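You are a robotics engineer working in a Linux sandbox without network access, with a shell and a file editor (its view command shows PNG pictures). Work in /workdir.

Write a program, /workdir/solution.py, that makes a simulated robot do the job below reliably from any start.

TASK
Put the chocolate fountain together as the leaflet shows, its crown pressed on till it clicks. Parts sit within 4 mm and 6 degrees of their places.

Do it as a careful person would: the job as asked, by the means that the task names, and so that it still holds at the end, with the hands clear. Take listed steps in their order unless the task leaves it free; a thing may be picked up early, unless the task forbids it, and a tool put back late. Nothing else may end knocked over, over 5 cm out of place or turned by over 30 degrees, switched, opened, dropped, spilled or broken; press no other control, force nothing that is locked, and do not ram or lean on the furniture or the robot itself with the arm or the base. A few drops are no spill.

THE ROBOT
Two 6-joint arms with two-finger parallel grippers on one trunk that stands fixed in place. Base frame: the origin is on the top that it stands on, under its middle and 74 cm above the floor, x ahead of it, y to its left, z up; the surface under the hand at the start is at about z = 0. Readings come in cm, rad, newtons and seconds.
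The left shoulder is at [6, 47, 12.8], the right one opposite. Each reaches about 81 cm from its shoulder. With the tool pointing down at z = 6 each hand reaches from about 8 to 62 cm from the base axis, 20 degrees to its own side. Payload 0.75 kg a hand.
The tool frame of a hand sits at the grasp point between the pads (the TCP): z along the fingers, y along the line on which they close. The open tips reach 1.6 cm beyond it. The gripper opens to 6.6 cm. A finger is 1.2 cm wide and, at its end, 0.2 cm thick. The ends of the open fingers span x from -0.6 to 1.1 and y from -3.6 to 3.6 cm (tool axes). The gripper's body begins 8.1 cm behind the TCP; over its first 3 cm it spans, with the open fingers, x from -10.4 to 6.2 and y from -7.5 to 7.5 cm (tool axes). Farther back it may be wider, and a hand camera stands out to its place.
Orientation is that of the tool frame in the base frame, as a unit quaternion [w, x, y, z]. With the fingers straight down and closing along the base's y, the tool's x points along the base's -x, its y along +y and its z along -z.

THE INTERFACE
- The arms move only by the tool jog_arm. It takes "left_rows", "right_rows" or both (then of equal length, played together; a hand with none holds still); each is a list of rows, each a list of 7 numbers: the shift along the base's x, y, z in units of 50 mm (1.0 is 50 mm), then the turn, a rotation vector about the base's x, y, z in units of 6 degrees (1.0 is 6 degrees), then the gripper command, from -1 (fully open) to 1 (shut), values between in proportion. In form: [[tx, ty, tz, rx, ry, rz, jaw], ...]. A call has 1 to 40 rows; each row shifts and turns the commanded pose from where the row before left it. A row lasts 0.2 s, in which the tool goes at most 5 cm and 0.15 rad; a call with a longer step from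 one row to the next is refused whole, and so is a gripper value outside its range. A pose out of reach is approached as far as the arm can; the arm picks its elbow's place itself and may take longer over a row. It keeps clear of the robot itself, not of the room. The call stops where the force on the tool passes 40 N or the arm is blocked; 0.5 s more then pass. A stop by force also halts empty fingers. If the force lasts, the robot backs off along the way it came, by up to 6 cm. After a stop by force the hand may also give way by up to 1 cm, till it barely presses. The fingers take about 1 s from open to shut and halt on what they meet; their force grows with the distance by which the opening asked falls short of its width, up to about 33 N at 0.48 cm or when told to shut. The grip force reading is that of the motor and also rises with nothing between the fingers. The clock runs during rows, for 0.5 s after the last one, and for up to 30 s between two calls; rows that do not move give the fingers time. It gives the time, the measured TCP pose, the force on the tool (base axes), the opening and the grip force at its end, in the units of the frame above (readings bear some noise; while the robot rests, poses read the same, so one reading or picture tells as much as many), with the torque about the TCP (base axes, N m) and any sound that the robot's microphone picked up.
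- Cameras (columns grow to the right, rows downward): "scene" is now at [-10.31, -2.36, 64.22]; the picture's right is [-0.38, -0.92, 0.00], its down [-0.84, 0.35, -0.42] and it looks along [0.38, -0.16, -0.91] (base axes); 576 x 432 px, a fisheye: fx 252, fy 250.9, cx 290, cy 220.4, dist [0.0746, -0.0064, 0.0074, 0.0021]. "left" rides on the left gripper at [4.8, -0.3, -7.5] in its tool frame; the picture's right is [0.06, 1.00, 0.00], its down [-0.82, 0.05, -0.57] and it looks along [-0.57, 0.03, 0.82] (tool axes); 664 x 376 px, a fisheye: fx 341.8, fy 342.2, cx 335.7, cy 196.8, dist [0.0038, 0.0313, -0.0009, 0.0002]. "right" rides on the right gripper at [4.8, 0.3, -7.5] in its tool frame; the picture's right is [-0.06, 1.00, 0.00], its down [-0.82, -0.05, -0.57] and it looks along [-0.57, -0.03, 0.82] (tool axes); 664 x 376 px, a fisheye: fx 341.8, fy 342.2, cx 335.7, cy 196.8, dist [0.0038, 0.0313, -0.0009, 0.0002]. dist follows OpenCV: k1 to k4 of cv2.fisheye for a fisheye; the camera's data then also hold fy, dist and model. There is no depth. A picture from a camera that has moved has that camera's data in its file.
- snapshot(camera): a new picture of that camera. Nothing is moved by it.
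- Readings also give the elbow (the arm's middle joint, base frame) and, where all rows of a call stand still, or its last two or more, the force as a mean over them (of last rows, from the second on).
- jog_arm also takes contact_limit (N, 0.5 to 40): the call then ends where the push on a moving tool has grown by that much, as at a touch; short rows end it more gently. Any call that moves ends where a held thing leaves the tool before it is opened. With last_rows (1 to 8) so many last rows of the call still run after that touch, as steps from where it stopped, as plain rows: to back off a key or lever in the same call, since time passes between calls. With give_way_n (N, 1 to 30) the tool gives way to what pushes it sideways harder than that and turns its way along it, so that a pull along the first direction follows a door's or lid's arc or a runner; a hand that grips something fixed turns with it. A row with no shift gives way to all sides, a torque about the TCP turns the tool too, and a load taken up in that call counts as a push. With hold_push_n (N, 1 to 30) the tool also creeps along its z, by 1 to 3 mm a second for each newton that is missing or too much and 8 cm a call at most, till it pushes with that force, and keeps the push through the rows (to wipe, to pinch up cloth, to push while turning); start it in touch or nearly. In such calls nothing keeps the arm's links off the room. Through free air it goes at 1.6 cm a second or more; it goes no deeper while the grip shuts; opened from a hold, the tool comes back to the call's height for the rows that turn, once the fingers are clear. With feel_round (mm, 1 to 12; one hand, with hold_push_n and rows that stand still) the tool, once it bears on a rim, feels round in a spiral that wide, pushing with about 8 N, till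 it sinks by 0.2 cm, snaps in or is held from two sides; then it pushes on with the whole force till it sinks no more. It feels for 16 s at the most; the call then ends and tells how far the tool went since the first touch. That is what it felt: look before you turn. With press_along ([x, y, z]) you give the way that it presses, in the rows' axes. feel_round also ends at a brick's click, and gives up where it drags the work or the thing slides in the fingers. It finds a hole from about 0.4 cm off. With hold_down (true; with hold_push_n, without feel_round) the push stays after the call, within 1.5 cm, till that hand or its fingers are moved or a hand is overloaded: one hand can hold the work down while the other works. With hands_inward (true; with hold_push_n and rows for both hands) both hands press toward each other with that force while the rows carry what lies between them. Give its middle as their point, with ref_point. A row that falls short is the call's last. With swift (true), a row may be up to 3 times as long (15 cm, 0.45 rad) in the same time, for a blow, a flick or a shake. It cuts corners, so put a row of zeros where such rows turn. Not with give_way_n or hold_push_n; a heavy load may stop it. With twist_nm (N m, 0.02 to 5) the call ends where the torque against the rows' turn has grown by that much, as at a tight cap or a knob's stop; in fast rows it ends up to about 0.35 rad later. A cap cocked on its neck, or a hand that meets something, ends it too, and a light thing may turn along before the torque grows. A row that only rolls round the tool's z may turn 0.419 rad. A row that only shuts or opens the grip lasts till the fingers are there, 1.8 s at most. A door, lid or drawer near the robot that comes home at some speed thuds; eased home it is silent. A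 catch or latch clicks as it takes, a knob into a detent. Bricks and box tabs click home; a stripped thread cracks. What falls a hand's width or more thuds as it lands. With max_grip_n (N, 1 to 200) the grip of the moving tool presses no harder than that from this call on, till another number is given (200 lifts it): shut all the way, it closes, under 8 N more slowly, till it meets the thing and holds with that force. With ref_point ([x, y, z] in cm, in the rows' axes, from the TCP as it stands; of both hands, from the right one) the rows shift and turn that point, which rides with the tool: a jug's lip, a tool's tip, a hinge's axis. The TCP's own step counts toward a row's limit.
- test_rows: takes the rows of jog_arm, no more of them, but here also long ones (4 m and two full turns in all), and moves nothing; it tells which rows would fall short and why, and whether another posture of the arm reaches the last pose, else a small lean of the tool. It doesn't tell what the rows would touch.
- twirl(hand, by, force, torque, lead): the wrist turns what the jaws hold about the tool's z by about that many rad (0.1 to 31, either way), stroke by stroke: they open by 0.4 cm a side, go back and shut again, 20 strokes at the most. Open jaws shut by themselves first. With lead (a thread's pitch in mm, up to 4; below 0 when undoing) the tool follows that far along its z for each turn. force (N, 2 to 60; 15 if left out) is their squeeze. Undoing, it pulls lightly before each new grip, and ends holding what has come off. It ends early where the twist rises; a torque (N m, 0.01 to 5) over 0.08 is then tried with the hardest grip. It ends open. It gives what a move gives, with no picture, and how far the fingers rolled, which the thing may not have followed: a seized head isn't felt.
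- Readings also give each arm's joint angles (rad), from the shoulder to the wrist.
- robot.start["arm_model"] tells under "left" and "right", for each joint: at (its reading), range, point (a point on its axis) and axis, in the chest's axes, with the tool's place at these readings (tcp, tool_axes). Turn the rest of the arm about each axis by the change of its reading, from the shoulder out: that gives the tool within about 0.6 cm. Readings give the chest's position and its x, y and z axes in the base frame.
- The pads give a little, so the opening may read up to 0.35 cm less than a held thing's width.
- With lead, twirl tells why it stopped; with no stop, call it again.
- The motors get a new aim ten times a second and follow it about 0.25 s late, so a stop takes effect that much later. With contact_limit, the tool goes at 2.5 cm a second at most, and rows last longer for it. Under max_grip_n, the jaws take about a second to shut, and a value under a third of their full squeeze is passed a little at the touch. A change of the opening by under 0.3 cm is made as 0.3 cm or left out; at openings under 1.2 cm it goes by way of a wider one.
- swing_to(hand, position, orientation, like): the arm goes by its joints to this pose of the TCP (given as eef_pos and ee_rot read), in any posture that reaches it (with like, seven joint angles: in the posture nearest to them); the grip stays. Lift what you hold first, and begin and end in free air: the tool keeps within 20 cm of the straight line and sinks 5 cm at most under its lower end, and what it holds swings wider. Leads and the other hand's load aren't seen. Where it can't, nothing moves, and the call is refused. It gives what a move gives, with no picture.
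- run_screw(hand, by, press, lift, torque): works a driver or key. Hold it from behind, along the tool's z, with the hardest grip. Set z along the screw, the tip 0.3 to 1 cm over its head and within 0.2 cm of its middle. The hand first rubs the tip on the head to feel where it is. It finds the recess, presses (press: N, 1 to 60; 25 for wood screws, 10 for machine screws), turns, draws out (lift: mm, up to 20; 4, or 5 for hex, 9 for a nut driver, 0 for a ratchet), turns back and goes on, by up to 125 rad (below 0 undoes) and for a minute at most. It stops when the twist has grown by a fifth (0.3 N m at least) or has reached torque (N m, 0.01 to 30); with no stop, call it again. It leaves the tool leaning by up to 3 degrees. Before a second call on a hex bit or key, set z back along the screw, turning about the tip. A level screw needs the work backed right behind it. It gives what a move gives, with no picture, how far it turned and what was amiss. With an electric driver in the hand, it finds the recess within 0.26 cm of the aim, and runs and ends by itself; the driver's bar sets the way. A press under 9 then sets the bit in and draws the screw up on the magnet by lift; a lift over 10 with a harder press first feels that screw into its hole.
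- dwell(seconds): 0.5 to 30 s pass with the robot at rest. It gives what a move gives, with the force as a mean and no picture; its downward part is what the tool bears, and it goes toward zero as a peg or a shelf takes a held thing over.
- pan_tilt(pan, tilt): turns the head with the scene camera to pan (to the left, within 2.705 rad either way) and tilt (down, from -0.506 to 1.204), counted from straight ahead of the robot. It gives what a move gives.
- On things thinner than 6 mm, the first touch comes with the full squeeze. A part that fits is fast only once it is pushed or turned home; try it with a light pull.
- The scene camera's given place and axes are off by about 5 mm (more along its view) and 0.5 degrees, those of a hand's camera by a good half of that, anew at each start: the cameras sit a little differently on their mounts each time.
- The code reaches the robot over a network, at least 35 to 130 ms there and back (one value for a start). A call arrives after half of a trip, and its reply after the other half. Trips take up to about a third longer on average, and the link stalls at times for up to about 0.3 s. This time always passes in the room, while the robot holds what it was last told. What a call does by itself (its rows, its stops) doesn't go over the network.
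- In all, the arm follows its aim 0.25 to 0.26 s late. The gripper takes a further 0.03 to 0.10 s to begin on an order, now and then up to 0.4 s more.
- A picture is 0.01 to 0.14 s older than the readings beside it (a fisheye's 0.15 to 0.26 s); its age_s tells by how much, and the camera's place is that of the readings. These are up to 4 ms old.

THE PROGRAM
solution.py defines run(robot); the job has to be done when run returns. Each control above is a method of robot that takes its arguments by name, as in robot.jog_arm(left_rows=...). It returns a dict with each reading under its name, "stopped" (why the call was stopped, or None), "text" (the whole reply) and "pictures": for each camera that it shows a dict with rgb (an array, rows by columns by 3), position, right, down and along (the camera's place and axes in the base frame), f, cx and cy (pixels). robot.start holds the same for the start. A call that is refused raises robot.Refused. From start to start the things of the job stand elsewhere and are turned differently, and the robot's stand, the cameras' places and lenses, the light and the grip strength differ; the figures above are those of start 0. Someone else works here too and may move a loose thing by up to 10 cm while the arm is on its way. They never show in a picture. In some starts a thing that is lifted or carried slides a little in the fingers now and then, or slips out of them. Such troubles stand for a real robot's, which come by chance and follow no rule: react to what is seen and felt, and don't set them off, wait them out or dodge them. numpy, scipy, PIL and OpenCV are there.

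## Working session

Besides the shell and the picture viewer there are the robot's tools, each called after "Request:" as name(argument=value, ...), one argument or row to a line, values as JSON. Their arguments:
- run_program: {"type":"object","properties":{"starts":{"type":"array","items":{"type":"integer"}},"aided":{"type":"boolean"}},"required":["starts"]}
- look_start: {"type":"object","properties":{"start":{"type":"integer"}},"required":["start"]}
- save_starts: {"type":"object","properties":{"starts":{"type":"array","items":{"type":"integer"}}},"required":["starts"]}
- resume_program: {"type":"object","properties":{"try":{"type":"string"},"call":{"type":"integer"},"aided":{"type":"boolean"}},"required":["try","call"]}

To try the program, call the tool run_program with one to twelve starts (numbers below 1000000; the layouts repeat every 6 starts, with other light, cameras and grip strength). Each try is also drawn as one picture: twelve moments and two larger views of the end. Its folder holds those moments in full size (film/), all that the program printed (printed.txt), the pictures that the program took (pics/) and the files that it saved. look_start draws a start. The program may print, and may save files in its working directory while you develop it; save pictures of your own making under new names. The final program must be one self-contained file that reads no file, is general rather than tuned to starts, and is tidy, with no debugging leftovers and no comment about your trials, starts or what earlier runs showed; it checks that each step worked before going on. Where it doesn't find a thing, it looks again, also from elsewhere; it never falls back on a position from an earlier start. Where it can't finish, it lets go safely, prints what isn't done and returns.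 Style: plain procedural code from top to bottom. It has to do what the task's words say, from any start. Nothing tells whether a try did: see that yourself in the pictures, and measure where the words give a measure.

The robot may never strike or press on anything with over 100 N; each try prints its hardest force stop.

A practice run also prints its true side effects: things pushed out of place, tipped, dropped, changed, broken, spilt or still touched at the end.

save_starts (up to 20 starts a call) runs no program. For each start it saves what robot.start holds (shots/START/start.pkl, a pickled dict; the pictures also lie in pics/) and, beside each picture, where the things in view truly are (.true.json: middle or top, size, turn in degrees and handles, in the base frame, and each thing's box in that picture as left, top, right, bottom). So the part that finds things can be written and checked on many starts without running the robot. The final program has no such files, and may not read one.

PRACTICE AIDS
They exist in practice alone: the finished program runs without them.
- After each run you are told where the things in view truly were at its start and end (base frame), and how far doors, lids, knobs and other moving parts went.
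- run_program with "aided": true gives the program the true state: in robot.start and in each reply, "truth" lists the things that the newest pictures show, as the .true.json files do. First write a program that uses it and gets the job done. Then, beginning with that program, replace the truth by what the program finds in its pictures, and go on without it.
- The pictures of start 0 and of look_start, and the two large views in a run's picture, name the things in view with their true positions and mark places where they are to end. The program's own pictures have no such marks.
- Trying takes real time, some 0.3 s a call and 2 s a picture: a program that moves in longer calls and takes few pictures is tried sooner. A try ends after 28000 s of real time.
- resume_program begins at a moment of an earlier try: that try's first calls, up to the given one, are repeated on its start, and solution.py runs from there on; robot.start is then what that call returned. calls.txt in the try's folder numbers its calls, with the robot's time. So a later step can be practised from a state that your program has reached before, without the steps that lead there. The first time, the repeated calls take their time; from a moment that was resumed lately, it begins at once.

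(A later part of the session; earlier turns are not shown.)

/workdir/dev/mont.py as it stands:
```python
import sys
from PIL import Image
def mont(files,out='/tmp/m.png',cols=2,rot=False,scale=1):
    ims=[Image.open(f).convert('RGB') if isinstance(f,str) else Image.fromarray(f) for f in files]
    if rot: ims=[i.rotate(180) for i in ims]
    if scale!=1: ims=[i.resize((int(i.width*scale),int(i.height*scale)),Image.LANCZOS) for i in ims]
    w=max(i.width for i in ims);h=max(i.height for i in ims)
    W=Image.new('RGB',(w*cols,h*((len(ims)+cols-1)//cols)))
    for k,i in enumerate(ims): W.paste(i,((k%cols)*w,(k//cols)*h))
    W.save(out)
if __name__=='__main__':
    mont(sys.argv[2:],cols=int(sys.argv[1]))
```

```bash
cd /workdir/dev; cat src/b_see.py
```

```text
# ---------------------------------------------------------------- seeing

def project(picture, camera, points):
    local = (points - camera[:3, 3]) @ camera[:3, :3]
    off_axis = length(local[..., :2]) + 1e-12
    angle = np.arctan2(off_axis, local[..., 2])
    bent = angle * np.polyval([*picture["dist"][::-1], 1], angle ** 2) / off_axis
    return local[..., :2] * bent[..., None] * [picture["f"], picture["fy"]] + [picture["cx"], picture["cy"]]


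def sample(image, pixels):
    return map_coordinates(image, [pixels[..., 1], pixels[..., 0]], order=1, mode="nearest")


def take_view(camera):
    time.sleep(0.2)
    picture = W.robot.snapshot(camera=camera)["pictures"][camera]
    age_play()
    grey = picture["rgb"].astype(np.float32).mean(axis=2)
    grey *= 110 / np.clip(grey.mean(), 60, 160)
    soft = cv2.GaussianBlur(grey, (0, 0), 1.3)
    gain = np.clip(100 / (soft + 10), 1, 3)
    slope = np.dstack([cv2.Sobel(soft, cv2.CV_32F, *way) * gain / 8 for way in ((1, 0), (0, 1))])
    view = SimpleNamespace(camera=camera, picture=picture, grey=cv2.GaussianBlur(grey, (0, 0), 0.7), slope=slope, gain=gain)
    view.blocked = np.zeros(grey.shape, np.uint8)
    if camera != "scene":
        for sign in (-1, 1):
            corners = finger_corners(camera, sign)
            corners[0] += 0.1 * (corners[0] - corners[1])
            corners[3] += 0.1 * (corners[2] - corners[3])
            outline = project(picture, camera_pose(view, W.x), place(hand_pose(camera), corners))
            far = [[2000 * sign, outline[3, 1]], [2000 * sign, 2000], [outline[0, 0], 2000]]
            cv2.fillPoly(view.blocked, [np.vstack([outline, far]).round().astype(np.int32)], 1)
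        view.blocked = cv2.dilate(view.blocked, np.ones((9, 9), np.uint8))
    return view


def finger_corners(hand, sign):
    return (FINGER + [0, W.read[hand + "_opening"] / 2, 0]) * [1, sign, 1]


def hidden(points, eye):
    """Which of the points lie behind a part, seen from `eye`."""
    result = np.zeros(len(points), bool)
    for name in W.known:
        back = np.linalg.inv(part_pose(name))
        start = place(back, points)
        ray = place(back, eye) - start
        ray[np.abs(ray[:, 2]) < 1e-6, 2] = 1e-6
        nearest = -(start[:, :2] * ray[:, :2]).sum(axis=1) / (length(ray[:, :2]) ** 2 + 1e-9)
        for low, high, inner, outer in SHAPES[name]["solid"]:
            ends = np.sort(np.clip((np.array([[low + 0.05], [high - 0.05]]) - start[:, 2]) / ray[:, 2], 0, 1), axis=0)
            first, last, least = (length(start[:, :2] + s[:, None] * ray[:, :2]) for s in (*ends, np.clip(nearest, *ends)))
            result |= (ends[1] > ends[0]) & (np.maximum(first, last) > inner + 0.04) & (least < outer - 0.04)
    return result


def part_lines(name, eye, focal):
    """Yields a part's edges as points, tangents and outward directions in its own frame."""
    for radius, height, sign, sure in SHAPES[name]["rims"]:
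        count = int(np.clip(2 * radius * focal / length(eye - [0, 0, height]), 16, 120))
        angle = np.arange(count) * 2 * np.pi / count
        out = np.stack([np.cos(angle), np.sin(angle), 0 * angle], axis=1)
        yield radius * out + [0, 0, height], np.cross([0, 0, 1], out), out, sign, sure
    if name == "auger":
        # Its outline: the plain ends and, seen from high above, the flights as one cylinder.
        steep = length(eye[:2]) < 0.45 * (eye[2] - 9)
        for radius, low, high in [(0.45, 15.6, 18.3), (1.17, 4, 14) if steep else (0.45, 0.2, 2.6)]:
            if length(eye[:2]) > 1.2 * radius:
                for angle in np.arctan2(eye[1], eye[0]) + np.arccos(radius / length(eye[:2])) * np.array([-1, 1]):
                    heights = np.linspace(low, high, 14)[:, None]
                    out, up = np.tile([np.cos(angle), np.sin(angle), 0], (14, 1)), np.tile([0, 0, 1.0], (14, 1))
                    yield radius * out + heights * up, up, out, 1, 1


def finger_lines(hand):
    for sign in (-1, 1):
        corners = finger_corners(hand, sign)
        for k, count in enumerate((30, 5, 25)):
            along = np.tile(corners[k + 1] - corners[k], (count, 1))
            share = np.linspace(0.25, 0.75, count) if k == 1 else np.linspace(0.05, 0.95, count)
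            out = np.tile([0.5 * k, -sign * (k < 2), k / 2], (count, 1))
            yield corners[k] + share[:, None] * along, along, out, -1, 1


def frame_of(view, name, x):
    return hand_pose(view.camera, x) if name == "fingers" else part_pose(name, x)


def expected_edges(view, name, x):
    """The points of a part's (or the fingers') edges that should show in the picture, or None."""
    camera, frame = camera_pose(view, x), frame_of(view, name, x)
    eye = place(np.linalg.inv(frame), camera[:3, 3])
    lines = list(finger_lines(view.camera) if name == "fingers" else part_lines(name, eye, view.picture["f"]))
    points, along, out = (np.vstack([line[k] for line in lines]) for k in range(3))
    line = np.repeat(np.arange(len(lines)), [len(one[0]) for one in lines])
    sign, sure = (np.array([one[k] for one in lines])[line] for k in (3, 4))
    pixels, ahead, outside = (project(view.picture, camera, place(frame, points + 0.01 * step)) for step in (0, along, out))
    normal = (ahead - pixels)[:, ::-1] * [1, -1]
    normal *= np.sign(((outside - pixels) * normal).sum(axis=1))[:, None] / (length(normal)[:, None] + 1e-12)
    keep = ((pixels > 4) & (pixels < np.array(view.grey.shape[::-1]) - 5)).all(axis=1)
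    if name != "fingers":
        keep[keep] = view.blocked[pixels[keep, 1].astype(int), pixels[keep, 0].astype(int)] == 0
        keep[keep] = ~hidden(place(frame, points[keep]), camera[:3, 3])
        keep &= (name != "auger") | (place(frame, points)[:, 2] > HOLDER[1] + 0.5)
    if keep.sum() < 10:
        return None
    return SimpleNamespace(name=name, points=points[keep], normal=normal[keep], line=line[keep], sign=sign[keep],
                           sure=sure[keep] > 0, scale=view.picture["f"] / length(eye - points[keep]).mean())


def pixels_and_slopes(view, edges, x):
    """Where the edge points fall in the picture, and how that changes with the state."""
    def pixels(state):
        return project(view.picture, camera_pose(view, state), place(frame_of(view, edges.name, state), edges.points))
    keys = {view.camera} | ({edges.name} & set(SHAPES))
    for hand in HANDS:
        holds = edges.name == "fingers" and view.camera == hand or W.held.get(edges.name, [None])[0] == hand
        if holds != (view.camera == hand):
            keys |= {(hand, "offset"), (hand, "play")}
    here = pixels(x)
    slopes = np.zeros((*here.shape, len(x)))
    for k in np.concatenate([W.at[key] for key in keys]):
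        slopes[..., k] = (pixels(x + 1e-5 * np.eye(len(x))[k]) - here) / 1e-5
    return here, slopes


def seek(view, name, x, root):
    """Searches a part along the three ways in which its picture is least certain.

    The state is x plus root times unit noise. Gives the narrowed x and root, or None if it isn't there."""
    edges = expected_edges(view, name, x)
    if edges is None:
        return None
    pixels, slopes = pixels_and_slopes(view, edges, x)
    moves = slopes @ root
    _, sizes, ways = np.linalg.svd(np.einsum("nk,nkj->nj", edges.normal, moves), full_matrices=False)
    ways, sizes = ways[:3], sizes[:3] / np.sqrt(len(pixels))
    steps = np.maximum(0.8 / np.maximum(sizes, 1e-3), 0.1)
    grid = np.array(list(itertools.product(*(step * np.arange(-int(3.6 / step), int(3.6 / step) + 1) for step in steps))))
    grid = grid[length(grid) < 4.2]
    every = slice(None, None, 1 + len(pixels) // 120)
    shifts, weight = (moves @ ways.T)[every], np.where(edges.sure, 1, 0.4)[every]
    inward = (-edges.normal * edges.sign[:, None])[every]
    scores = []
    for chunk in np.array_split(grid, 1 + len(grid) // 4000):
        where = np.rint(pixels[every] + np.einsum("nkj,gj->gnk", shifts, chunk)).astype(int)
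        u, v = (np.clip(where[..., k], 0, view.grey.shape[1 - k] - 1) for k in (0, 1))
        slope = view.slope[v, u]
        match = np.tanh((slope * inward).sum(axis=2) / 8) * (slope * inward).sum(axis=2) ** 2 / (length(slope) ** 2 + 1)
        scores.append(match @ weight / weight.sum())
    scores = np.concatenate(scores)
    best = np.argmax(scores - 0.004 * length(grid) ** 2)
    if scores[best] < 0.2:
        return None
    shrink = 1 - np.minimum(1, steps)
    return x + root @ ways.T @ grid[best], root - (root @ ways.T * shrink) @ ways


def nearest_edge(view, edges, pixels, reach):
    """How far along its normal each point is from the strongest edge near it, and whether there is one."""
    along = np.arange(-reach - 1, reach + 1.01, 0.5)
    grey = sample(view.grey, pixels[:, None] + along[:, None] * edges.normal[:, None])
    drop, along = (grey[:, :-2] - grey[:, 2:]) * edges.sign[:, None], along[1:-1]
    peak = np.clip((drop * np.exp(-0.5 * (along / reach) ** 2)).argmax(axis=1), 1, len(along) - 2)
    before, top, after = (drop[np.arange(len(peak)), peak + k] for k in (-1, 0, 1))
    fine = np.clip(0.5 * (before - after) / np.minimum(before - 2 * top + after, -1e-6), -1, 1)
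    return along[peak] + 0.5 * fine, top * sample(view.gain, pixels) > 6


def fit_edges(view, names, x, root):
    """Pulls the state onto the picture's edges. Gives it, its covariance and each part's share of matched points."""
    size = len(x)
    noise = np.linalg.solve(root, x - W.x)
    for reach in (4, 3, 2, 1.5):
        x = W.x + root @ noise
        found = []
        for edges in filter(None, (expected_edges(view, name, x) for name in names)):
            pixels, slopes = pixels_and_slopes(view, edges, x)
            found.append((edges, np.einsum("nk,nkj->nj", edges.normal, slopes) @ root, *nearest_edge(view, edges, pixels, reach)))
        if not found:
            return W.x, W.cov, {}
        # Each line may be off as a whole, by blur, light or its model: three more unknowns for each.
        biases = []
        for edges, *_ in found:
            modes = np.column_stack([np.full(len(edges.line), np.hypot(0.25, 0.012 * edges.scale)), 0.12 * edges.normal])
            biases.append(np.hstack([modes * (edges.line == line)[:, None] for line in np.unique(edges.line)]))
        slopes = np.hstack([np.vstack([one[1] for one in found]), block_diag(*biases)])
        gaps, shows = (np.concatenate([one[k] for one in found]) for k in (2, 3))
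        step = np.zeros(slopes.shape[1])
        for _ in range(6):
            weight = shows / (1 + ((gaps - slopes @ step) / (0.3 * reach)) ** 2) / 0.35 ** 2
            information = slopes.T @ (slopes * weight[:, None]) + np.eye(len(step))
            step = np.linalg.solve(information, slopes.T @ (weight * gaps) - np.pad(noise, (0, len(step) - size)))
        noise = noise + step[:size]
    matched = np.split(shows & (np.abs(gaps - slopes @ step) < 0.7), np.cumsum([len(one[2]) for one in found])[:-1])
    shares = {one[0].name: np.average(good, weights=np.where(one[0].sure, 1, 0.15)) for one, good in zip(found, matched)}
    return W.x + root @ noise, root @ np.linalg.inv(information)[:size, :size] @ root.T, shares


def update(view, first=(), fingers=False, only=False):
    """Corrects the state from a picture. Gives the names of the parts that it shows where they are expected."""
    root = np.linalg.cholesky(W.cov + 1e-12 * np.eye(len(W.x)))
    usable = W.known - ({"auger"} if view.camera == "scene" else set())
    names = ["fingers"] * fingers + [name for name in dict.fromkeys([*first, *SHAPES]) if name in usable][:1 if only else None]
    x, narrowed, seen = W.x, root, []
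    for name in names:
        result = seek(view, name, x, narrowed)
        if result:
            x, narrowed = result
            seen.append(name)
    while seen:
        fitted, cov, shares = fit_edges(view, seen, x, root)
        good = [name for name in seen if shares.get(name, 0) > 0.42]
        if good == seen:
            W.x, W.cov = fitted, cov
            break
        seen = good
    dev_view(view, first, seen, names)  #dev
    return seen


def look(camera, *first, fingers=False):
    return update(take_view(camera), first, fingers)
```

```bash
cd /workdir/dev; cat src/c_move.py
```

```text
# ---------------------------------------------------------------- room to move
# A body is an upright ring (x, y, bottom, top, inner radius, outer radius) with a padding all round.

def balls(centres, radii):
    centres = np.asarray(centres, float)
    return np.column_stack([centres, centres[:, 2], 0 * centres[:, :2], np.broadcast_to(radii, len(centres))])


def part_bodies(name, frame):
    rings = np.array(SHAPES[name]["solid"], float)
    middles = place(frame, rings[:, :2].mean(axis=1)[:, None] * [0, 0, 1])
    return np.column_stack([middles[:, :2], frame[2, 3] + rings[:, :2], rings[:, 2:], np.zeros(len(rings))])


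def hand_bodies(hand, tool):
    """Balls that cover the arm from the elbow on; the first six are the fingers."""
    half = W.read[hand + "_opening"] / 2
    own = np.array([(x, sign * (half + y), z, radius) for x, y, z, radius in FINGER_BALLS for sign in (-1, 1)] + HAND_BALLS)
    wrist, elbow = place(tool, [0, 0, -20]), forward(hand, inverse(hand, tool))[1]
    return np.vstack([balls(place(tool, own[:, :3]), own[:, 3]), balls(np.linspace(wrist, elbow, 7)[1:], 3)])


def obstacles(hand, names):
    other = HANDS[hand == "left"]
    bodies = [hand_bodies(other, hand_pose(other)), ROBOT_BODIES, *W.furniture.values()]
    return np.vstack(bodies + [part_bodies(name, part_pose(name)) for name in names])


def gap(moving, fixed):
    apart = length(moving[:, None, :2] - fixed[:, :2])
    across = np.maximum(apart - fixed[:, 5], fixed[:, 4] - apart) - moving[:, None, 5]
    upward = np.maximum(moving[:, None, 2] - fixed[:, 3], fixed[:, 2] - moving[:, None, 3])
    return (np.hypot(across.clip(0), upward.clip(0)) - moving[:, None, 6] - fixed[:, 6]).min(initial=99)


def room(hand, tools, near=()):
    """The free space round the arm and its load at each pose. Fingers and load may touch the parts in `near`."""
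    standing = W.known - {name for name, (holder, _) in W.held.items() if holder == hand}
    everything, far = obstacles(hand, standing), obstacles(hand, standing - set(near))
    loads = {name: np.linalg.inv(hand_pose(hand)) @ part_pose(name) for name in W.known - standing}
    result = []
    for tool in tools:
        bodies = hand_bodies(hand, tool)
        front = np.vstack([bodies[:6]] + [part_bodies(name, tool @ frame) * [1, 1, 1, 1, 0, 1, 1] for name, frame in loads.items()])
        lowest = bodies[6:] if near else np.vstack([front, bodies])
        result.append(min(gap(front, far), gap(bodies[6:], everything), (lowest[:, 2] - lowest[:, 6]).min()))
    return np.array(result)


def slack(hand, tool):
    """How far the joints are from their limits, in rad."""
    q = inverse(hand, tool) - joint_error(hand, W.x)
    q[0] *= -side(hand)
    return min((q - JOINT_LOW).min(), (JOINT_HIGH - q).min())


def spread_out(keys, step):
    """Poses along the straight lines through the keys. Each key comes twice, so that the arm catches up."""
    poses = [keys[0]]
    for start, end in zip(keys, keys[1:]):
        shift, spin = end[:3, 3] - start[:3, 3], turn_vector(end[:3, :3] @ start[:3, :3].T)
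        count = int(np.ceil(max(length(shift), 30 * length(spin)) / step - 1e-6))
        poses += [pose(start[:3, 3] + shift * k / count, turn(spin * k / count) @ start[:3, :3]) for k in range(1, count + 1)]
        poses += [end] * (count > 0)
    return poses


def ways(hand, goal):
    """Yields key poses of clear ways to the goal: up, across (perhaps by a stop on the way) and down."""
    start = hand_pose(hand)
    least = min(0, slack(hand, start) - 0.02)
    halfway = turn(turn_vector(goal[:3, :3] @ start[:3, :3].T) / 2) @ start[:3, :3]
    middle = (start[:2, 3] + goal[:2, 3]) / 2
    stops = [[], [(start[:2, 3], goal[:3, :3])], [(goal[:2, 3], start[:3, :3])]]
    stops += [[(middle + shift, halfway)] for shift in ([8, 0], [-8, 0], [0, 10 * side(hand)], [12, 12 * side(hand)])]
    heights = np.arange(max(start[2, 3], goal[2, 3]), 50, 4)
    routes = [[start, goal]] + [
        [start] + [pose([*xy, height], rotation) for xy, rotation in
                   [(start[:2, 3], start[:3, :3]), *stop, (goal[:2, 3], goal[:3, :3])]] + [goal]
        for stop in stops for height in heights]
    tight = []
    for keys in routes:
        poses = spread_out(keys, 2.5)
        if all(slack(hand, tool) > least for tool in poses):
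            space = room(hand, poses)
            ends = [space[k].clip(0) + 0.3 * length(np.array(poses)[:, :3, 3] - poses[k][:3, 3]) for k in (0, -1)]
            spare = (space - np.minimum(3, np.minimum(*ends))).min()
            if spare > -0.05:
                yield keys
            elif spare > -2 and space.min() > min(0.3, space[0] - 0.05):
                tight.append((-spare, len(tight), keys))
    yield from (keys for *_, keys in sorted(tight))


# ---------------------------------------------------------------- moving

def rows_along(hand, tools):
    """The rows that take the hand through these true poses."""
    poses = [forward(hand, inverse(hand, tool) - joint_error(hand, W.x))[0] for tool in tools]
    return [[*((end[:3, 3] - start[:3, 3]) / 5).tolist(),
             *(turn_vector(end[:3, :3] @ start[:3, :3].T) / (6 * DEG)).tolist(), W.jaw[hand]]
            for start, end in zip(poses, poses[1:])]


def play(hand, rows, **options):
    for first in range(0, len(rows), 40):
        reply = note(W.robot.jog_arm(**{hand + "_rows": rows[first:first + 40]}, **options))
        if reply["stopped"]:
            raise Trouble(f"the {hand} arm was stopped: {reply['stopped']}")


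def follow(hand, keys, step=None):
    loaded = any(holder == hand for holder, _ in W.held.values())
    play(hand, rows_along(hand, spread_out([hand_pose(hand), *keys], step or (2.5 if loaded else 4))))


def shift_by(hand, shift, step=None):
    follow(hand, [pose(shift) @ hand_pose(hand)], step)


def set_jaw(hand, jaw):
    W.jaw[hand] = float(jaw)
    play(hand, [[0, 0, 0, 0, 0, 0, W.jaw[hand]]] * 2)


def allowed(hand, keys):
    try:
        return "every row is in reach" in W.robot.test_rows(**{hand + "_rows": rows_along(hand, keys)})["text"]
    except W.robot.Refused:
        return False


def go_best(hand, options, near=()):
    """Of the options (cost, poses), goes to the first pose of the best one whose poses are all clear and in reach."""
    rated = []
    for cost, poses in options:
        margin = min(slack(hand, tool) for tool in poses)
        space = room(hand, spread_out(poses, 3), near).min() if margin > 0 else 0
        if space > 0.2:
            rated.append((cost - min(space, 3) - 5 * min(margin, 0.3), len(rated), poses))
    for *_, poses in sorted(rated)[:20]:
        for keys in itertools.islice(ways(hand, poses[0]), 2):
            if allowed(hand, keys + poses[1:]):
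                log('go', hand, poses[0][:3, 3], 'heading %.0f lean %.0f' % (heading_of(poses[0]), np.degrees(np.arccos(-poses[0][2, 2]))), 'room %.1f slack %.2f' % (room(hand, poses, near).min(), min(slack(hand, p) for p in poses)), 'keys', len(keys), 'top %.0f' % max(k[2, 3] for k in keys), 'way room %.1f' % room(hand, spread_out(keys, 2)).min())  #dev
                follow(hand, keys[1:])
                return poses
    raise Trouble(f"the {hand} hand finds no clear way")


def park(hand):
    if length(hand_pose(hand)[:2, 3] - [PARK[0], PARK[1] * side(hand)]) > 5:
        go_best(hand, [(lean / 20, [pose(PARK * [1, side(hand), 1], attitude(180, lean))]) for lean in (0, 20)])


def view_from(hand, point, distance, lean, heading):
    """Points the hand's camera at a point, as nearly from this distance and in this attitude as there is room for."""
    options = []
    for farther, leaning, turned in itertools.product((0, 5, 10), (0, -10, 10, 20), range(-60, 61, 15)):
        rotation = attitude(heading + turned, lean + leaning)
        camera = pose([0, 0, 0], rotation) @ W.mount[hand]
        tool = pose(point - place(camera, [0, 0, distance + farther]), rotation)
        options.append((farther / 4 + abs(leaning) / 8 + abs(turned) / 20, [tool]))
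    go_best(hand, options)


def miss(hand, goal, point):
    """How far a point of the tool is from its goal, and the turn that is missing."""
    now = hand_pose(hand)
    return place(goal, point) - place(now, point), turn_vector(goal[:3, :3] @ now[:3, :3].T)


def steer(hand, point, shift, spin):
    """Shifts a point of the tool and turns the tool about it."""
    now = hand_pose(hand)
    rotation = turn(spin * (length(spin) > 0.3 * DEG)) @ now[:3, :3]
    follow(hand, [pose(place(now, point) + shift - rotation @ point, rotation)], 1.5)


def descend(hand, goal, point, stride, within=9.0):
    """Goes down to the goal in steps, steering a point of the tool along the upright line through it.

    The joints stick and lurch when they reverse, so the hand keeps creeping down while it is brought
    within that distance of the line. Gives False, with the pressure taken off, if something is in the way."""
    owed, waited, free = 0, 0, W.read[hand + "_contact_force"][2] + 5
    for _ in range(90):
        shift, spin = miss(hand, goal, point)
        log('   down', shift, np.degrees(spin), 'owed %.2f' % owed, 'F', W.read[hand + '_contact_force'])  #dev
        if W.read[hand + "_contact_force"][2] > free + 8 or owed > 2.2:
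            break
        drop = np.clip(-0.75 * shift[2], 0.15, stride if owed < 0.8 else 0.3)
        if shift[2] > -0.08:
            if length(shift[:2]) < within or waited > 7:
                return True
            drop, waited = 0.03, waited + 1
        elif owed < 0.8 and length(shift[:2]) + 10 * length(spin) > 0.8 - 0.1 * shift[2]:
            drop = 0.1
        steer(hand, point, [*(0.8 * shift[:2]), -drop], 0.6 * spin)
        moved = miss(hand, goal, point)[0][2] - shift[2]
        owed = max(0, owed + drop - moved)
        if moved > 0.6 * drop and drop > 0.12:
            owed, free = 0.6 * owed, (free + W.read[hand + "_contact_force"][2]) / 2
    shift_by(hand, [0, 0, 0.8 * owed])
    return False
```

```bash
cd /workdir/dev; cat src/d_find.py
```

```text
# ---------------------------------------------------------------- finding things on the table

CELL = 0.25
GRID = np.stack(np.meshgrid(np.arange(-20, 62, CELL), np.arange(-56, 56, CELL), indexing="ij"), axis=-1)


def plainness(view):
    """1 where the picture is grey or white, as the parts are, and 0 where it is tinted like the table."""
    rgb = cv2.GaussianBlur(view.picture["rgb"].astype(np.float32), (0, 0), 0.8) + 4
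    tint = (rgb[..., 0] - rgb[..., 2]) / rgb.sum(axis=2)
    table = np.array(list(itertools.product(np.arange(2, 42.0), np.arange(-35, 35.0), [0])))
    pixels = project(view.picture, camera_pose(view, W.x), table)
    pixels = pixels[((pixels > 0) & (pixels < tint.shape[::-1])).all(axis=1)]
    usual = np.percentile(sample(tint, pixels), 75) if len(pixels) else 0
    return np.clip(1.3 - 1.5 * tint / max(0.05, usual), 0, 1).astype(np.float32)


def table_scores(view, names):
    """For each part a map of how well it would match the picture, standing at each cell of the table."""
    camera = camera_pose(view, W.x)

    def flat(image, height):
        points = np.dstack([GRID, np.full(GRID.shape[:2], height)])
        pixels = project(view.picture, camera, points).astype(np.float32)
        return cv2.remap(image, pixels[..., 0], pixels[..., 1], cv2.INTER_LINEAR)

    def offsets(radius):
        span = CELL * np.arange(-int(radius / CELL) - 2, int(radius / CELL) + 3)
        return np.stack(np.meshgrid(span, span, indexing="ij"), axis=-1)

    def band(image, height, inner, outer):
        distance = length(offsets(outer))
        kernel = ((distance >= inner) & (distance <= outer)).astype(np.float32)
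        return cv2.filter2D(flat(image, height), -1, kernel / kernel.sum())

    def rim(radius, height, sign):
        slope = np.stack(np.gradient(flat(view.grey, height)), axis=-1)
        slope /= np.hypot(length(slope), 10)[..., None]
        out = offsets(radius)
        ring = np.exp(-0.5 * ((length(out) - radius) / 0.15) ** 2)
        kernel = -sign * out / radius * (ring / ring.sum())[..., None]
        return sum(cv2.filter2D(slope[..., k], -1, kernel[..., k]) for k in (0, 1))

    plain = plainness(view)
    light = plain * np.clip((view.grey - 50) / 50, 0, 1)
    dark = np.clip((75 - view.grey) / 35, 0, 1)
    scores = {}
    for name in names:
        rims, outer = SHAPES[name]["rims"], footprint(name)
        if name == "base":
            terms = [rim(*rims[0][:3]), band(light, 7, 2.5, 6), band(dark, 8.2, 0, 1)]
        elif name == "basin":
            terms = [rim(*rims[0][:3]), rim(*rims[1][:3]), band(light, 2, 3, 8.5)]
        elif name == "column":
            terms = [rim(*rims[1][:3]), band(dark, 16.6, 0, 1), band(light, 16.6, 1.3, 1.6),
                     1 - np.mean([band(light, height, 2.9, 3.9) for height in (4, 10)], axis=0),
                     np.mean([rim(radius - 0.3, height, -1) + rim(radius, height, 1) for radius, height, *_ in rims[2:]], axis=0) * 3]
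        elif name == "auger":
            core = [band(light, height, 0, 0.4) for height in np.arange(5, 18.6, 1.5)]
            around = np.mean([band(light, height, 2, 3) for height in (5, 9, 13, 17)], axis=0)
            ends = 1 - (band(light, 21, 0, 0.5) + band(plain, 1, 1.5, 3)) / 2
            terms = [np.mean(core, axis=0), np.min(core, axis=0), 1.3 - 1.5 * around, ends]
        elif name == "crown":
            terms = [rim(*rims[0][:3]), rim(*rims[1][:3]), band(light, 2.2, 1.6, 2.5), 1 - band(light, 2, 3.2, 4.2)]
        else:
            terms = [rim(*rims[0][:3]), band(light, 1.5, outer - 2.2, outer - 1.2), band(light, 2.5, 2.6, outer - 1.2),
                     1 - band(light, 0, outer + 0.4, outer + 1.4)]
        scores[name] = np.mean(terms, axis=0) - 0.3 * (1 - np.min(terms, axis=0)) + 0.1
    return scores


def stand(name, xy, spread):
    set_part(name, [*xy, AUGER_FOOT * (name == "auger")], spread, 0.02, 0.2)


def find(view, names, around=None):
    """Looks for these parts all over the table in a picture. Gives those that it doesn't show."""
    W.known -= set(names)
    scores, missing = table_scores(view, names), []
    for name in (name for name in SEARCH_ORDER if name in names):
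        score = scores[name]
        for other in W.known - set(W.held):
            score[length(GRID - spot(other)[:2]) < 0.9 * (footprint(name) + footprint(other))] = 0
        if around is not None:
            score[length(GRID - around) > 20] = 0
        for _ in range(4):
            xy = GRID.reshape(-1, 2)[score.argmax()]
            if score.max() < LEAST_SCORE.get(name, 0.6):
                break
            stand(name, xy, 1.2)
            if name == "auger" and view.camera == "scene" or name in update(view, [name], only=True):
                log('found', name, spot(name), 'score %.2f' % score.max())  #dev
                break
            W.known.remove(name)
            score[length(GRID - xy) < 2] = 0
        missing += [name] * (name not in W.known)
    if "auger" in names and "auger" in W.known:
        W.furniture["holder"] = np.array([[*spot("auger")[:2], *HOLDER, 0]])
    return missing


def find_leaflet(view):
    """The leaflet stands like a tent. Its front is pale, with the table before it and beside it."""
    width, depth, height = LEAFLET

    def front(across, up):
        across, up = (grid.ravel() for grid in np.meshgrid(across, up))
        return np.column_stack([depth / 2 * (up / height - 1), across, up])

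    across, ends = np.linspace(-0.47, 0.47, 12) * width, np.array([-1, 1]) * width / 2
    inside = np.vstack([front(across, [0.8, 8, height - 1]), front(0.96 * ends, [2, 4, 6, 9])])
    outside = np.vstack([front(across, [-1]), front(1.05 * ends, [1, 3, 5])])
    plain = plainness(view)
    pale, camera = plain * np.clip((view.grey - 50) / 50, 0, 1), camera_pose(view, W.x)
    middles = np.array(list(itertools.product(np.arange(30, 65.0), np.arange(-50, 50, 1.5), [0])))
    best = (0, None)
    for yaw in np.arange(-40, 41, 2.5) * DEG:
        rotation = turn([0, 0, yaw])
        score = sum(sample(image, project(view.picture, camera, middles[:, None] + points @ rotation.T)).mean(axis=1)
                    for image, points in ((pale, inside), (1 - plain, outside))) / 2
        best = max(best, (score.max(), pose(middles[score.argmax()], rotation)), key=lambda one: one[0])
    log('leaflet %.2f' % best[0], best[1][:2, 3], np.degrees(turn_vector(best[1][:3, :3]))[2])  #dev
    if best[0] > 0.65:
        face = front(np.linspace(*ends, 15), np.linspace(0.5, height, 10))
        W.furniture["leaflet"] = balls(place(best[1], np.vstack([face, face * [-1, 1, 1]])), 1.2)


def search(names):
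    """Finds parts on the table: with the head's camera, turned if need be, and then with the hands' cameras."""
    for pan in (0, 0.5, -0.5):
        note(W.robot.pan_tilt(pan=pan, tilt=1.2))
        view = take_view("scene")
        update(view)
        names = find(view, names)
        if "leaflet" not in W.furniture:
            find_leaflet(view)
        if not names and "leaflet" in W.furniture:
            return
    for hand, (x, y) in itertools.product(HANDS, ((10, 25), (28, 20), (15, 5))):
        if names:
            view_from(hand, np.array([x, y * side(hand), 0]), 42, 30, 180 + 30 * side(hand))
            view = take_view(hand)
            update(view)
            names = find(view, names)
            park(hand)
    if names:
        raise Trouble("not found: " + ", ".join(names))


def calibrate(hand):
    """Views of the parts from several sides show the errors of the joints and of the camera's mount."""
    own = [name for name in STEPS if STEPS[name].hand == hand]
    views = [("base", 36, 30, 45), ("base", 28, 55, 70), (own[1], 30, 20, 0), (own[0], 28, 45, 20), ("base", 26, 20, 25)]
    good = 0
    for name, distance, lean, turned in views + views[::-1]:
        with contextlib.suppress(Trouble):
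            view_from(hand, spot(name) + [0, 0, 4], distance, lean, 180 + turned * side(hand))
            good += len(look(hand, name, fingers=good < 2)) > 1
        if good == len(views):
            return
    raise Trouble(f"the {hand} camera doesn't show the parts")
```

```bash
cd /workdir/dev; cat src/e_job.py; cat src/z_dev.py; cat mk.py; cat lg.sh; cat off.py
```

```text
# ---------------------------------------------------------------- taking a part

def grip_pose(name, rotation):
    return pose(place(part_pose(name), [0, 0, STEPS[name].grip]) - rotation @ GRIP_POINT, rotation)


def can_fit(name, lean):
    """Whether the hand reaches the part's place with this lean."""
    step = STEPS[name]
    return any(all(slack(step.hand, pose(spot(step.onto) + [0, 0, height + step.grip], attitude(heading, lean))) > 0.03
                   for height in (step.clear + 1.5, step.seat)) for heading in range(0, 360, 8))


def holds(name):
    return -0.6 < W.read[STEPS[name].hand + "_opening"] - STEPS[name].width < 0.35


def see(hand, *names):
    """Looks till all these parts show, allowing more each time for their having shifted."""
    for _ in range(3):
        missing = set(names) - set(look(hand, *names))
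        if not missing:
            return
        for name in missing:
            loosen(name, 0.4, 0.4 * (name in W.held), 3 * (name in W.held))
    raise Trouble(f"the {missing.pop()} is not where it should be")


def pick(name):
    step = STEPS[name]
    hand = step.hand
    options = []
    for rank, lean in enumerate(lean for lean in step.leans if can_fit(name, lean)):
        for heading in range(0, 360, 8):
            tool = grip_pose(name, attitude(heading, lean))
            options.append((0.7 * rank + abs(heading - 180 - 30 * side(hand)) / 90, [raised(tool, 7), tool]))
    rotation = go_best(hand, options, near=[name])[1][:3, :3]
    for spread, height, stride, within in ((0.4, 2.8, 1.8, 0.25), (0.1, 0, 0.8, 0.15)):
        loosen(name, spread, 0, 0)
        see(hand, name)
        if not descend(hand, raised(grip_pose(name, rotation), height), GRIP_POINT, stride, within):
            raise Trouble(f"something is in the way of the fingers at the {name}")
    set_jaw(hand, 1)
    log('gripped', W.read[hand + '_opening'], W.read[hand + '_finger_force'], miss(hand, grip_pose(name, rotation), GRIP_POINT))  #dev
    if not holds(name):
        raise Trouble(f"the fingers missed the {name}")
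    W.held[name] = hand, np.linalg.inv(hand_pose(hand)) @ part_pose(name)
    set_part(name, [0, 0, 0], 0.15, 0.1, 1)
    shift_by(hand, [0, 0, 4.5], 0.8)
    look_at_load(name)


def look_at_load(name, *others):
    """Measures anew how the part sits in the fingers, since it may have slid."""
    if not holds(name):
        raise Trouble(f"the {name} has slipped out")
    loosen(name, 0.1, 0.15, 1)
    see(STEPS[name].hand, name, *others)


# ---------------------------------------------------------------- fitting a part

def carrying(name, heading, height):
    """The tool's pose that holds the part upright, this high on the axis of the part that it goes onto."""
    step = STEPS[name]
    tool = np.linalg.inv(part_pose(name)) @ hand_pose(step.hand)
    target = place(part_pose(step.onto), [0, 0, height])
    return pose(target, turn([0, 0, (heading - heading_of(tool)) * DEG])) @ tool


def lead_point(name):
    """The point of the part that enters first, in the tool frame."""
    return place(np.linalg.inv(hand_pose(STEPS[name].hand)) @ part_pose(name), [0, 0, STEPS[name].grip * ("tier" in name)])


def watch_auger(heading):
    """The auger's flights hide its tip from the hand that holds it, so the other hand looks, from two sides."""
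    hand, helper = STEPS["auger"].hand, HANDS[STEPS["auger"].hand == "left"]
    loosen("auger", 0.05, 0.05, 1.5)
    for turned in (30, 85):
        view_from(helper, place(part_pose("column"), [0, 0, STEPS["auger"].clear]), 19, 85, 180 + turned * side(helper))
        see(helper, "column", "auger")
    lower("auger", heading, STEPS["auger"].clear - 1, 0.5, 0.08)
    see(helper, "column", "auger")


def lower(name, heading, height, stride, within=9.0):
    return descend(STEPS[name].hand, carrying(name, heading, height), lead_point(name), stride, within)


def pass_gate(name, heading, gate):
    step = STEPS[name]
    for attempt in range(3):
        if name != "auger" and (attempt or height_over(name) > gate + 2.6):
            if not lower(name, heading, gate + 1.7, 1.2):
                break
            loosen(name, 0.03, 0.03, 0.3)
            loosen(step.onto, 0.03, 0, 0.1)
            look(step.hand, name, step.onto)
        if lower(name, heading, gate + 0.6, 0.8, 0.07) and lower(name, heading, max(gate - 0.8, step.seat + 0.5), 0.4):
            return
        log('caught', height_over(name))  #dev
        shift_by(step.hand, [0, 0, gate + 3 - height_over(name)], 0.6)
    raise Trouble(f"the {name} doesn't go in")


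def height_over(name):
    return spot(name)[2] - spot(STEPS[name].onto)[2]


def let_go(name):
    hand = STEPS[name].hand
    frame = part_pose(name)
    del W.held[name]
    set_part(name, frame[:3, 3], 0.3, 0.3, 1.5)
    set_jaw(hand, -1)
    shift_by(hand, [0, 0, 6], 1)


def put(name):
    step = STEPS[name]
    hand = step.hand
    options = [(abs(heading - 180 - 65 * side(hand)) / 40, [carrying(name, heading, step.clear + 1.5), carrying(name, heading, step.seat)])
               for heading in range(0, 360, 8)]
    heading = heading_of(go_best(hand, options, near=W.built)[0])
    lower(name, heading, step.clear, 0.8, 0.2)
    loosen(step.onto, 0.15, 0, 0)
    look_at_load(name, step.onto)
    if name == "auger":
        watch_auger(heading)
    for gate in step.gates:
        pass_gate(name, heading, gate)
    if name == "auger":
        park(HANDS[hand == "left"])
    lower(name, heading, step.seat + (0.4 if name == "auger" else 0), 1.2)
    log('lowered', height_over(name))  #dev
    if name == "crown":
        press_crown()
    let_go(name)
    see(hand, name)
    log('placed', height_over(name), spot(name) - spot('base'), tilt_of(name))  #dev
    W.built.append(name)


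def press_crown():
    hand = STEPS["crown"].hand
    for force in (10, 20, 30):
        play(hand, [[0, 0, 0, 0, 0, 0, 1.0]] * 10, hold_push_n=force, press_along=[0, 0, -1])
        log('press', force, height_over('crown'), W.read['text'])  #dev
        if "click" in W.read["text"]:
            return


def recover(name):
    hand = STEPS[name].hand
    if name in W.held and holds(name):
        shift_by(hand, [0, 0, max(0.5, STEPS[name].clear + 1 - height_over(name))], 1)
        return
    W.held.pop(name, None)
    W.known.discard(name)
    set_jaw(hand, -1)
    shift_by(hand, [0, 0, 6], 1.5)
    for hand in HANDS:
        park(hand)
    search([name])


def fit(name):
    for _ in range(3):
        try:
            if name not in W.held:
                pick(name)
            return put(name)
        except Trouble as trouble:
            print(f"{name}: {trouble}")
            log('TROUBLE', trouble)  #dev
            recover(name)
    raise Trouble(f"the {name} could not be fitted")


def clear_view():
    """Lifts both hands and takes them to the sides, out of the head camera's view of the table."""
    for hand in HANDS:
        start = hand_pose(hand)
        follow(hand, [raised(start, max(0, PARK[2] - start[2, 3])), pose(PARK * [1, side(hand), 1], attitude(180, 0))])


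def run(robot):
    begin(robot)
    if not dev_resume():  #dev
      clear_view()
      search(list(SHAPES))
      for hand in HANDS[::-1]:
        calibrate(hand)
        park(hand) if hand == "right" else None
      W.built.append("base")
    for name, step in STEPS.items():
        if name in W.built: continue
        dev_checkpoint(name)  #dev
        park(HANDS[step.hand == "left"])
        fit(name)
    park("right")


# ================= development only
import pickle, traceback, os
np.set_printoptions(precision=2, suppress=True, linewidth=200)
TN = {'base': 'fountain base', 'basin': 'fountain basin', 'column': 'fountain column', 'crown': 'fountain crown'}
D = SimpleNamespace(calls=0, truth={}, views=[], out=open('log.txt', 'w'), checks={}, last=None)
RESUME = None
def log(*a):
    print(D.calls, *[round(v, 2) if isinstance(v, float) else v for v in a], file=D.out, flush=True)
class Proxy:
    def __init__(s, robot): s.r = robot; s.start = robot.start; s.Refused = robot.Refused
    def __getattr__(s, k):
        def call(**kw):
            D.calls += 1
            try: r = getattr(s.r, k)(**kw)
            except s.r.Refused as e:
                log('REFUSED', k, e); raise
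            if k == 'snapshot': D.truth = {o['name']: o for o in r.get('truth', [])}
            odd = [l for l in r.get('text', '').split('\n') if any(w in l for w in ('out of reach', 'sound', 'heard', 'click', 'thud', 'short', 'left the'))]
            if r.get('stopped') or odd: log('  !!', k, r.get('stopped'), str(odd)[:300])
            return r
        return call
def dev_state():
    return pickle.loads(pickle.dumps({k: ({a: b for a, b in v.items() if a != 'pictures'} if k == 'read' else v) for k, v in vars(W).items() if k != 'robot'}))
_take = take_view
def take_view(camera):
    v = _take(camera); D.last = dev_state(); return v
def true_origin(name):
    o = D.truth.get(TN.get(name, name))
    if o: return np.array([*o['centre']]), o['tilt']
def dev_view(view, first, seen, names):
    im = view.picture['rgb'].copy(); big = cv2.resize(im, None, fx=2, fy=2, interpolation=cv2.INTER_CUBIC)
    for n in names:
        e = expected_edges(view, n, W.x)
        if e is None: continue
        for p in project(view.picture, camera_pose(view, W.x), place(frame_of(view, n, W.x), e.points))[::2]:
            cv2.circle(big, tuple((2 * p + 0.5).round().astype(int).tolist()), 1, (0, 255, 0) if n in seen else (255, 0, 0), -1)
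    cv2.imwrite('v%04d.jpg' % D.calls, big[..., ::-1], [1, 80])
    pickle.dump(dict(state=D.last, camera=view.camera, first=first, truth=D.truth, picture={**view.picture, 'rgb': cv2.imencode('.png', im)[1]}), open('v%04d.pkl' % D.calls, 'wb'))
    errs = []
    for n in first:
        t = true_origin(n)
        if t is not None and n in W.known:
            errs.append('%s d=%s tilt %.1f/%s' % (n[:5], place(part_pose(n), [0, 0, SHAPES[n]['solid'][-1][1] / 2 if n != 'basin' else 1.7]) - t[0], tilt_of(n), t[1]))
    log('look', view.camera, [s[:5] for s in seen], *errs, 'MISSING %s' % [n for n in first if n not in seen] if set(first) - set(seen) else '')
def dev_checkpoint(name):
    log('=====', name, 't=%.0f' % W.read['t']); pickle.dump((D.calls, dev_state()), open('check_%s.pkl' % name.split()[0], 'wb'))
def dev_resume():
    if RESUME:
        D.calls, state = pickle.loads(RESUME); read = W.read; vars(W).update(state)
        if 'left_eef_pos' in read: note(read)
        return True
_begin = begin
def begin(robot):
    if not RESUME: return _begin(robot)
    W.robot = robot; W.read = robot.start
_run = run
def run(robot):
    try: _run(Proxy(robot))
    except Exception:
        log(traceback.format_exc()); print(traceback.format_exc()[-600:])
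    log('end t=%.0f' % W.read['t'])
#!/usr/bin/env python3
"""mk.py dev [checkpoint.pkl] | final"""
import sys,glob,re,pickle
src=''.join(open(f).read() for f in sorted(glob.glob('/workdir/dev/src/[a-y]_*.py')))
if sys.argv[1]=='final':
    src=''.join(l for l in src.splitlines(True) if not l.rstrip().endswith('#dev'))
else:
    src+=open('/workdir/dev/src/z_dev.py').read()
    if len(sys.argv)>2:
        b=open(sys.argv[2],'rb').read(); print('resume at call',pickle.loads(b)[0]); src=src.replace('RESUME = None','RESUME = %r'%b)
compile(src,'solution.py','exec'); open('/workdir/solution.py','w').write(src)
#!/bin/bash
# lg.sh run [from to] : log without descents (with them between from and to)
cd /workdir/runs/$1; grep -v '^ ' log.txt | awk -v a=${2:-0} -v b=${3:-0} '!/ down /  || ($1>=a && $1<=b)' | sed -e "s/'//g; s/array//g; s/  */ /g; s/\[ /[/g" | cut -c1-170
import pickle,json,sys,glob
for f in sorted(glob.glob('/workdir/dev/src/[a-e]_*.py')): exec(open(f).read())
from mont import mont
np.set_printoptions(precision=2, suppress=True, linewidth=200)
time.sleep=lambda s:None
def log(*a): print(*a)
def dev_view(*a): pass
TN={'base':'fountain base','basin':'fountain basin','column':'fountain column','crown':'fountain crown'}
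class Fake:
    def __init__(s,start): s.start=start; s.pics=start['pictures']
    def snapshot(s,camera): return {'pictures':{camera:s.pics[camera]}}
def truth(st,key='centre'): 
    T={o['name']:np.array(o[key]) for o in json.load(open(f'/workdir/shots/{st%6}/pics/000_scene.true.json'))['things']}
    return {n:T[TN.get(n,n)] for n in list(SHAPES)+['leaflet']}
def load(run,n):
    d=pickle.load(open(f'/workdir/runs/{run}/v{n:04d}.pkl','rb'))
    d['picture']['rgb']=cv2.imdecode(d['picture']['rgb'],1)
    vars(W).clear(); vars(W).update(d['state']); W.robot=Fake({'pictures':{d['camera']:d['picture']}})
    x,c=W.x.copy(),W.cov.copy(); v=take_view(d['camera']); W.x,W.cov=x,c
    return v,d
def overlay(v,names,centre=None,half=100,z=4,gam=1):
    im=(255*(v.picture['rgb']/255)**gam).astype(np.uint8); C=camera_pose(v,W.x)
    if centre is None: centre=[332,188]
    centre=np.array(centre,float)
    if len(centre)==3: centre=project(v.picture,C,centre)
    M=np.array([[z,0,-z*(centre[0]-half)],[0,z,-z*(centre[1]-half)]],float)
    big=cv2.warpAffine(im,M,(int(2*half*z),int(2*half*z)),flags=cv2.INTER_CUBIC)
    for n in names:
        e=expected_edges(v,n,W.x)
        if e is None: continue
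        for p in project(v.picture,C,place(frame_of(v,n,W.x),e.points))[::2]:
            cv2.circle(big,tuple((M@[*p,1]).round().astype(int).tolist()),1,(0,255,0) if n==names[0] else (255,0,0),-1)
    return big
def shares(v,names):
    root=np.linalg.cholesky(W.cov+1e-12*np.eye(len(W.x))); return {k:round(s,2) for k,s in fit_edges(v,names,W.x,root)[2].items()}
```

```bash
cd /workdir/dev; ls; cat x3.py; cat t7.py; ls ../runs; cat ../start0/pics/000_scene.true.json 2>/dev/null | head -100
```

```text
G2.pkl
ba.py
ba2.py
e1.py
e2.py
e3.py
e4.py
e5.py
fing.py
fr.py
geo.py
geo2.py
kin.py
lg.sh
lib0.py
mk.py
mk.sh
mont.py
off.py
src
t1.py
t2.py
t3.py
t4.py
t5.py
t6.py
t7.py
tb.py
vis0.py
x1.py
x2.py
x3.py

def _run(robot):
    begin(robot); clear_view(); out=[]
    for hand,p,h,lean in (('left',[17,3,28],248,58),('left',[17,3,43],240,55),('left',[6,25,14],205,35),('right',[17,2,24],115,50)):
        if hand=='right': follow('left',[pose([20,30,33],attitude(200,20)),pose([24,50,33],attitude(180,0))])
        follow(hand,[pose([17,25*side(hand),33],attitude(180+30*side(hand),30)),pose([*p[:2],33 if p[2]<33 else p[2]],attitude(h,lean)),pose(p,attitude(h,lean))])
        q=W.joints[hand].copy(); Q=[]; amp=np.array([.12,.14,.14,.2,.2,.2])*DEG*[1,1,-1,1,1,1]
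        for s in [1]*9+[-1]*14+[1]*14+[-3]*4+[6]*2:
            a,b=forward(hand,q)[0],forward(hand,q+s*amp)[0]; q=q+s*amp
            play(hand,[[*((b[:3,3]-a[:3,3])/5).tolist(),*(turn_vector(b[:3,:3]@a[:3,:3].T)/(6*DEG)).tolist(),-1.0]]*1+[[0,0,0,0,0,0,-1.0]])
            Q.append((q.copy(),W.joints[hand].copy(),W.read[hand+'_contact_force'],W.read[hand+'_torque'],W.read[hand+'_joint angles']))
        out.append(Q); shift_by(hand,[0,0,max(0,33-p[2])])
    pickle.dump(out,open('q.pkl','wb'))
import pickle,numpy as np,cv2
np.set_printoptions(precision=2,suppress=True,linewidth=200)
im=np.full((4*260,6*280,3),255,np.uint8)
for st,col in ((0,(255,0,0)),(1,(0,0,255))):
    for i,Q in enumerate(pickle.load(open(f'../runs/017_start{st}/q.pkl','rb'))):
        c=np.degrees([q[0] for q in Q]); r=np.degrees([q[1] for q in Q])
        for j in range(6):
            x=c[:,j]-c[:,j].mean(); y=r[:,j]-r[:,j].mean(); s=110 if j<3 else 80
            P=np.c_[j*280+140+s*x,i*260+130-s*y].astype(np.int32); cv2.polylines(im,[P],False,col,1,cv2.LINE_AA)
            for p in P: cv2.circle(im,tuple(p.tolist()),2,col,-1)
        e=c-r; print(st,i,'width',np.abs(e[32:37].mean(0)-e[18:23].mean(0)),'sd',e[32:37].std(0))
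cv2.imwrite('/tmp/m.png',im)
002_start1
003_start0
004_start0
005_start0
006_start0
006_start3
007_start1
008_start0
009_start0
010_start0
011_start0
012_start0
013_start0
013_start1
014_start1
015_start1
016_start1
017_start0
017_start1
```

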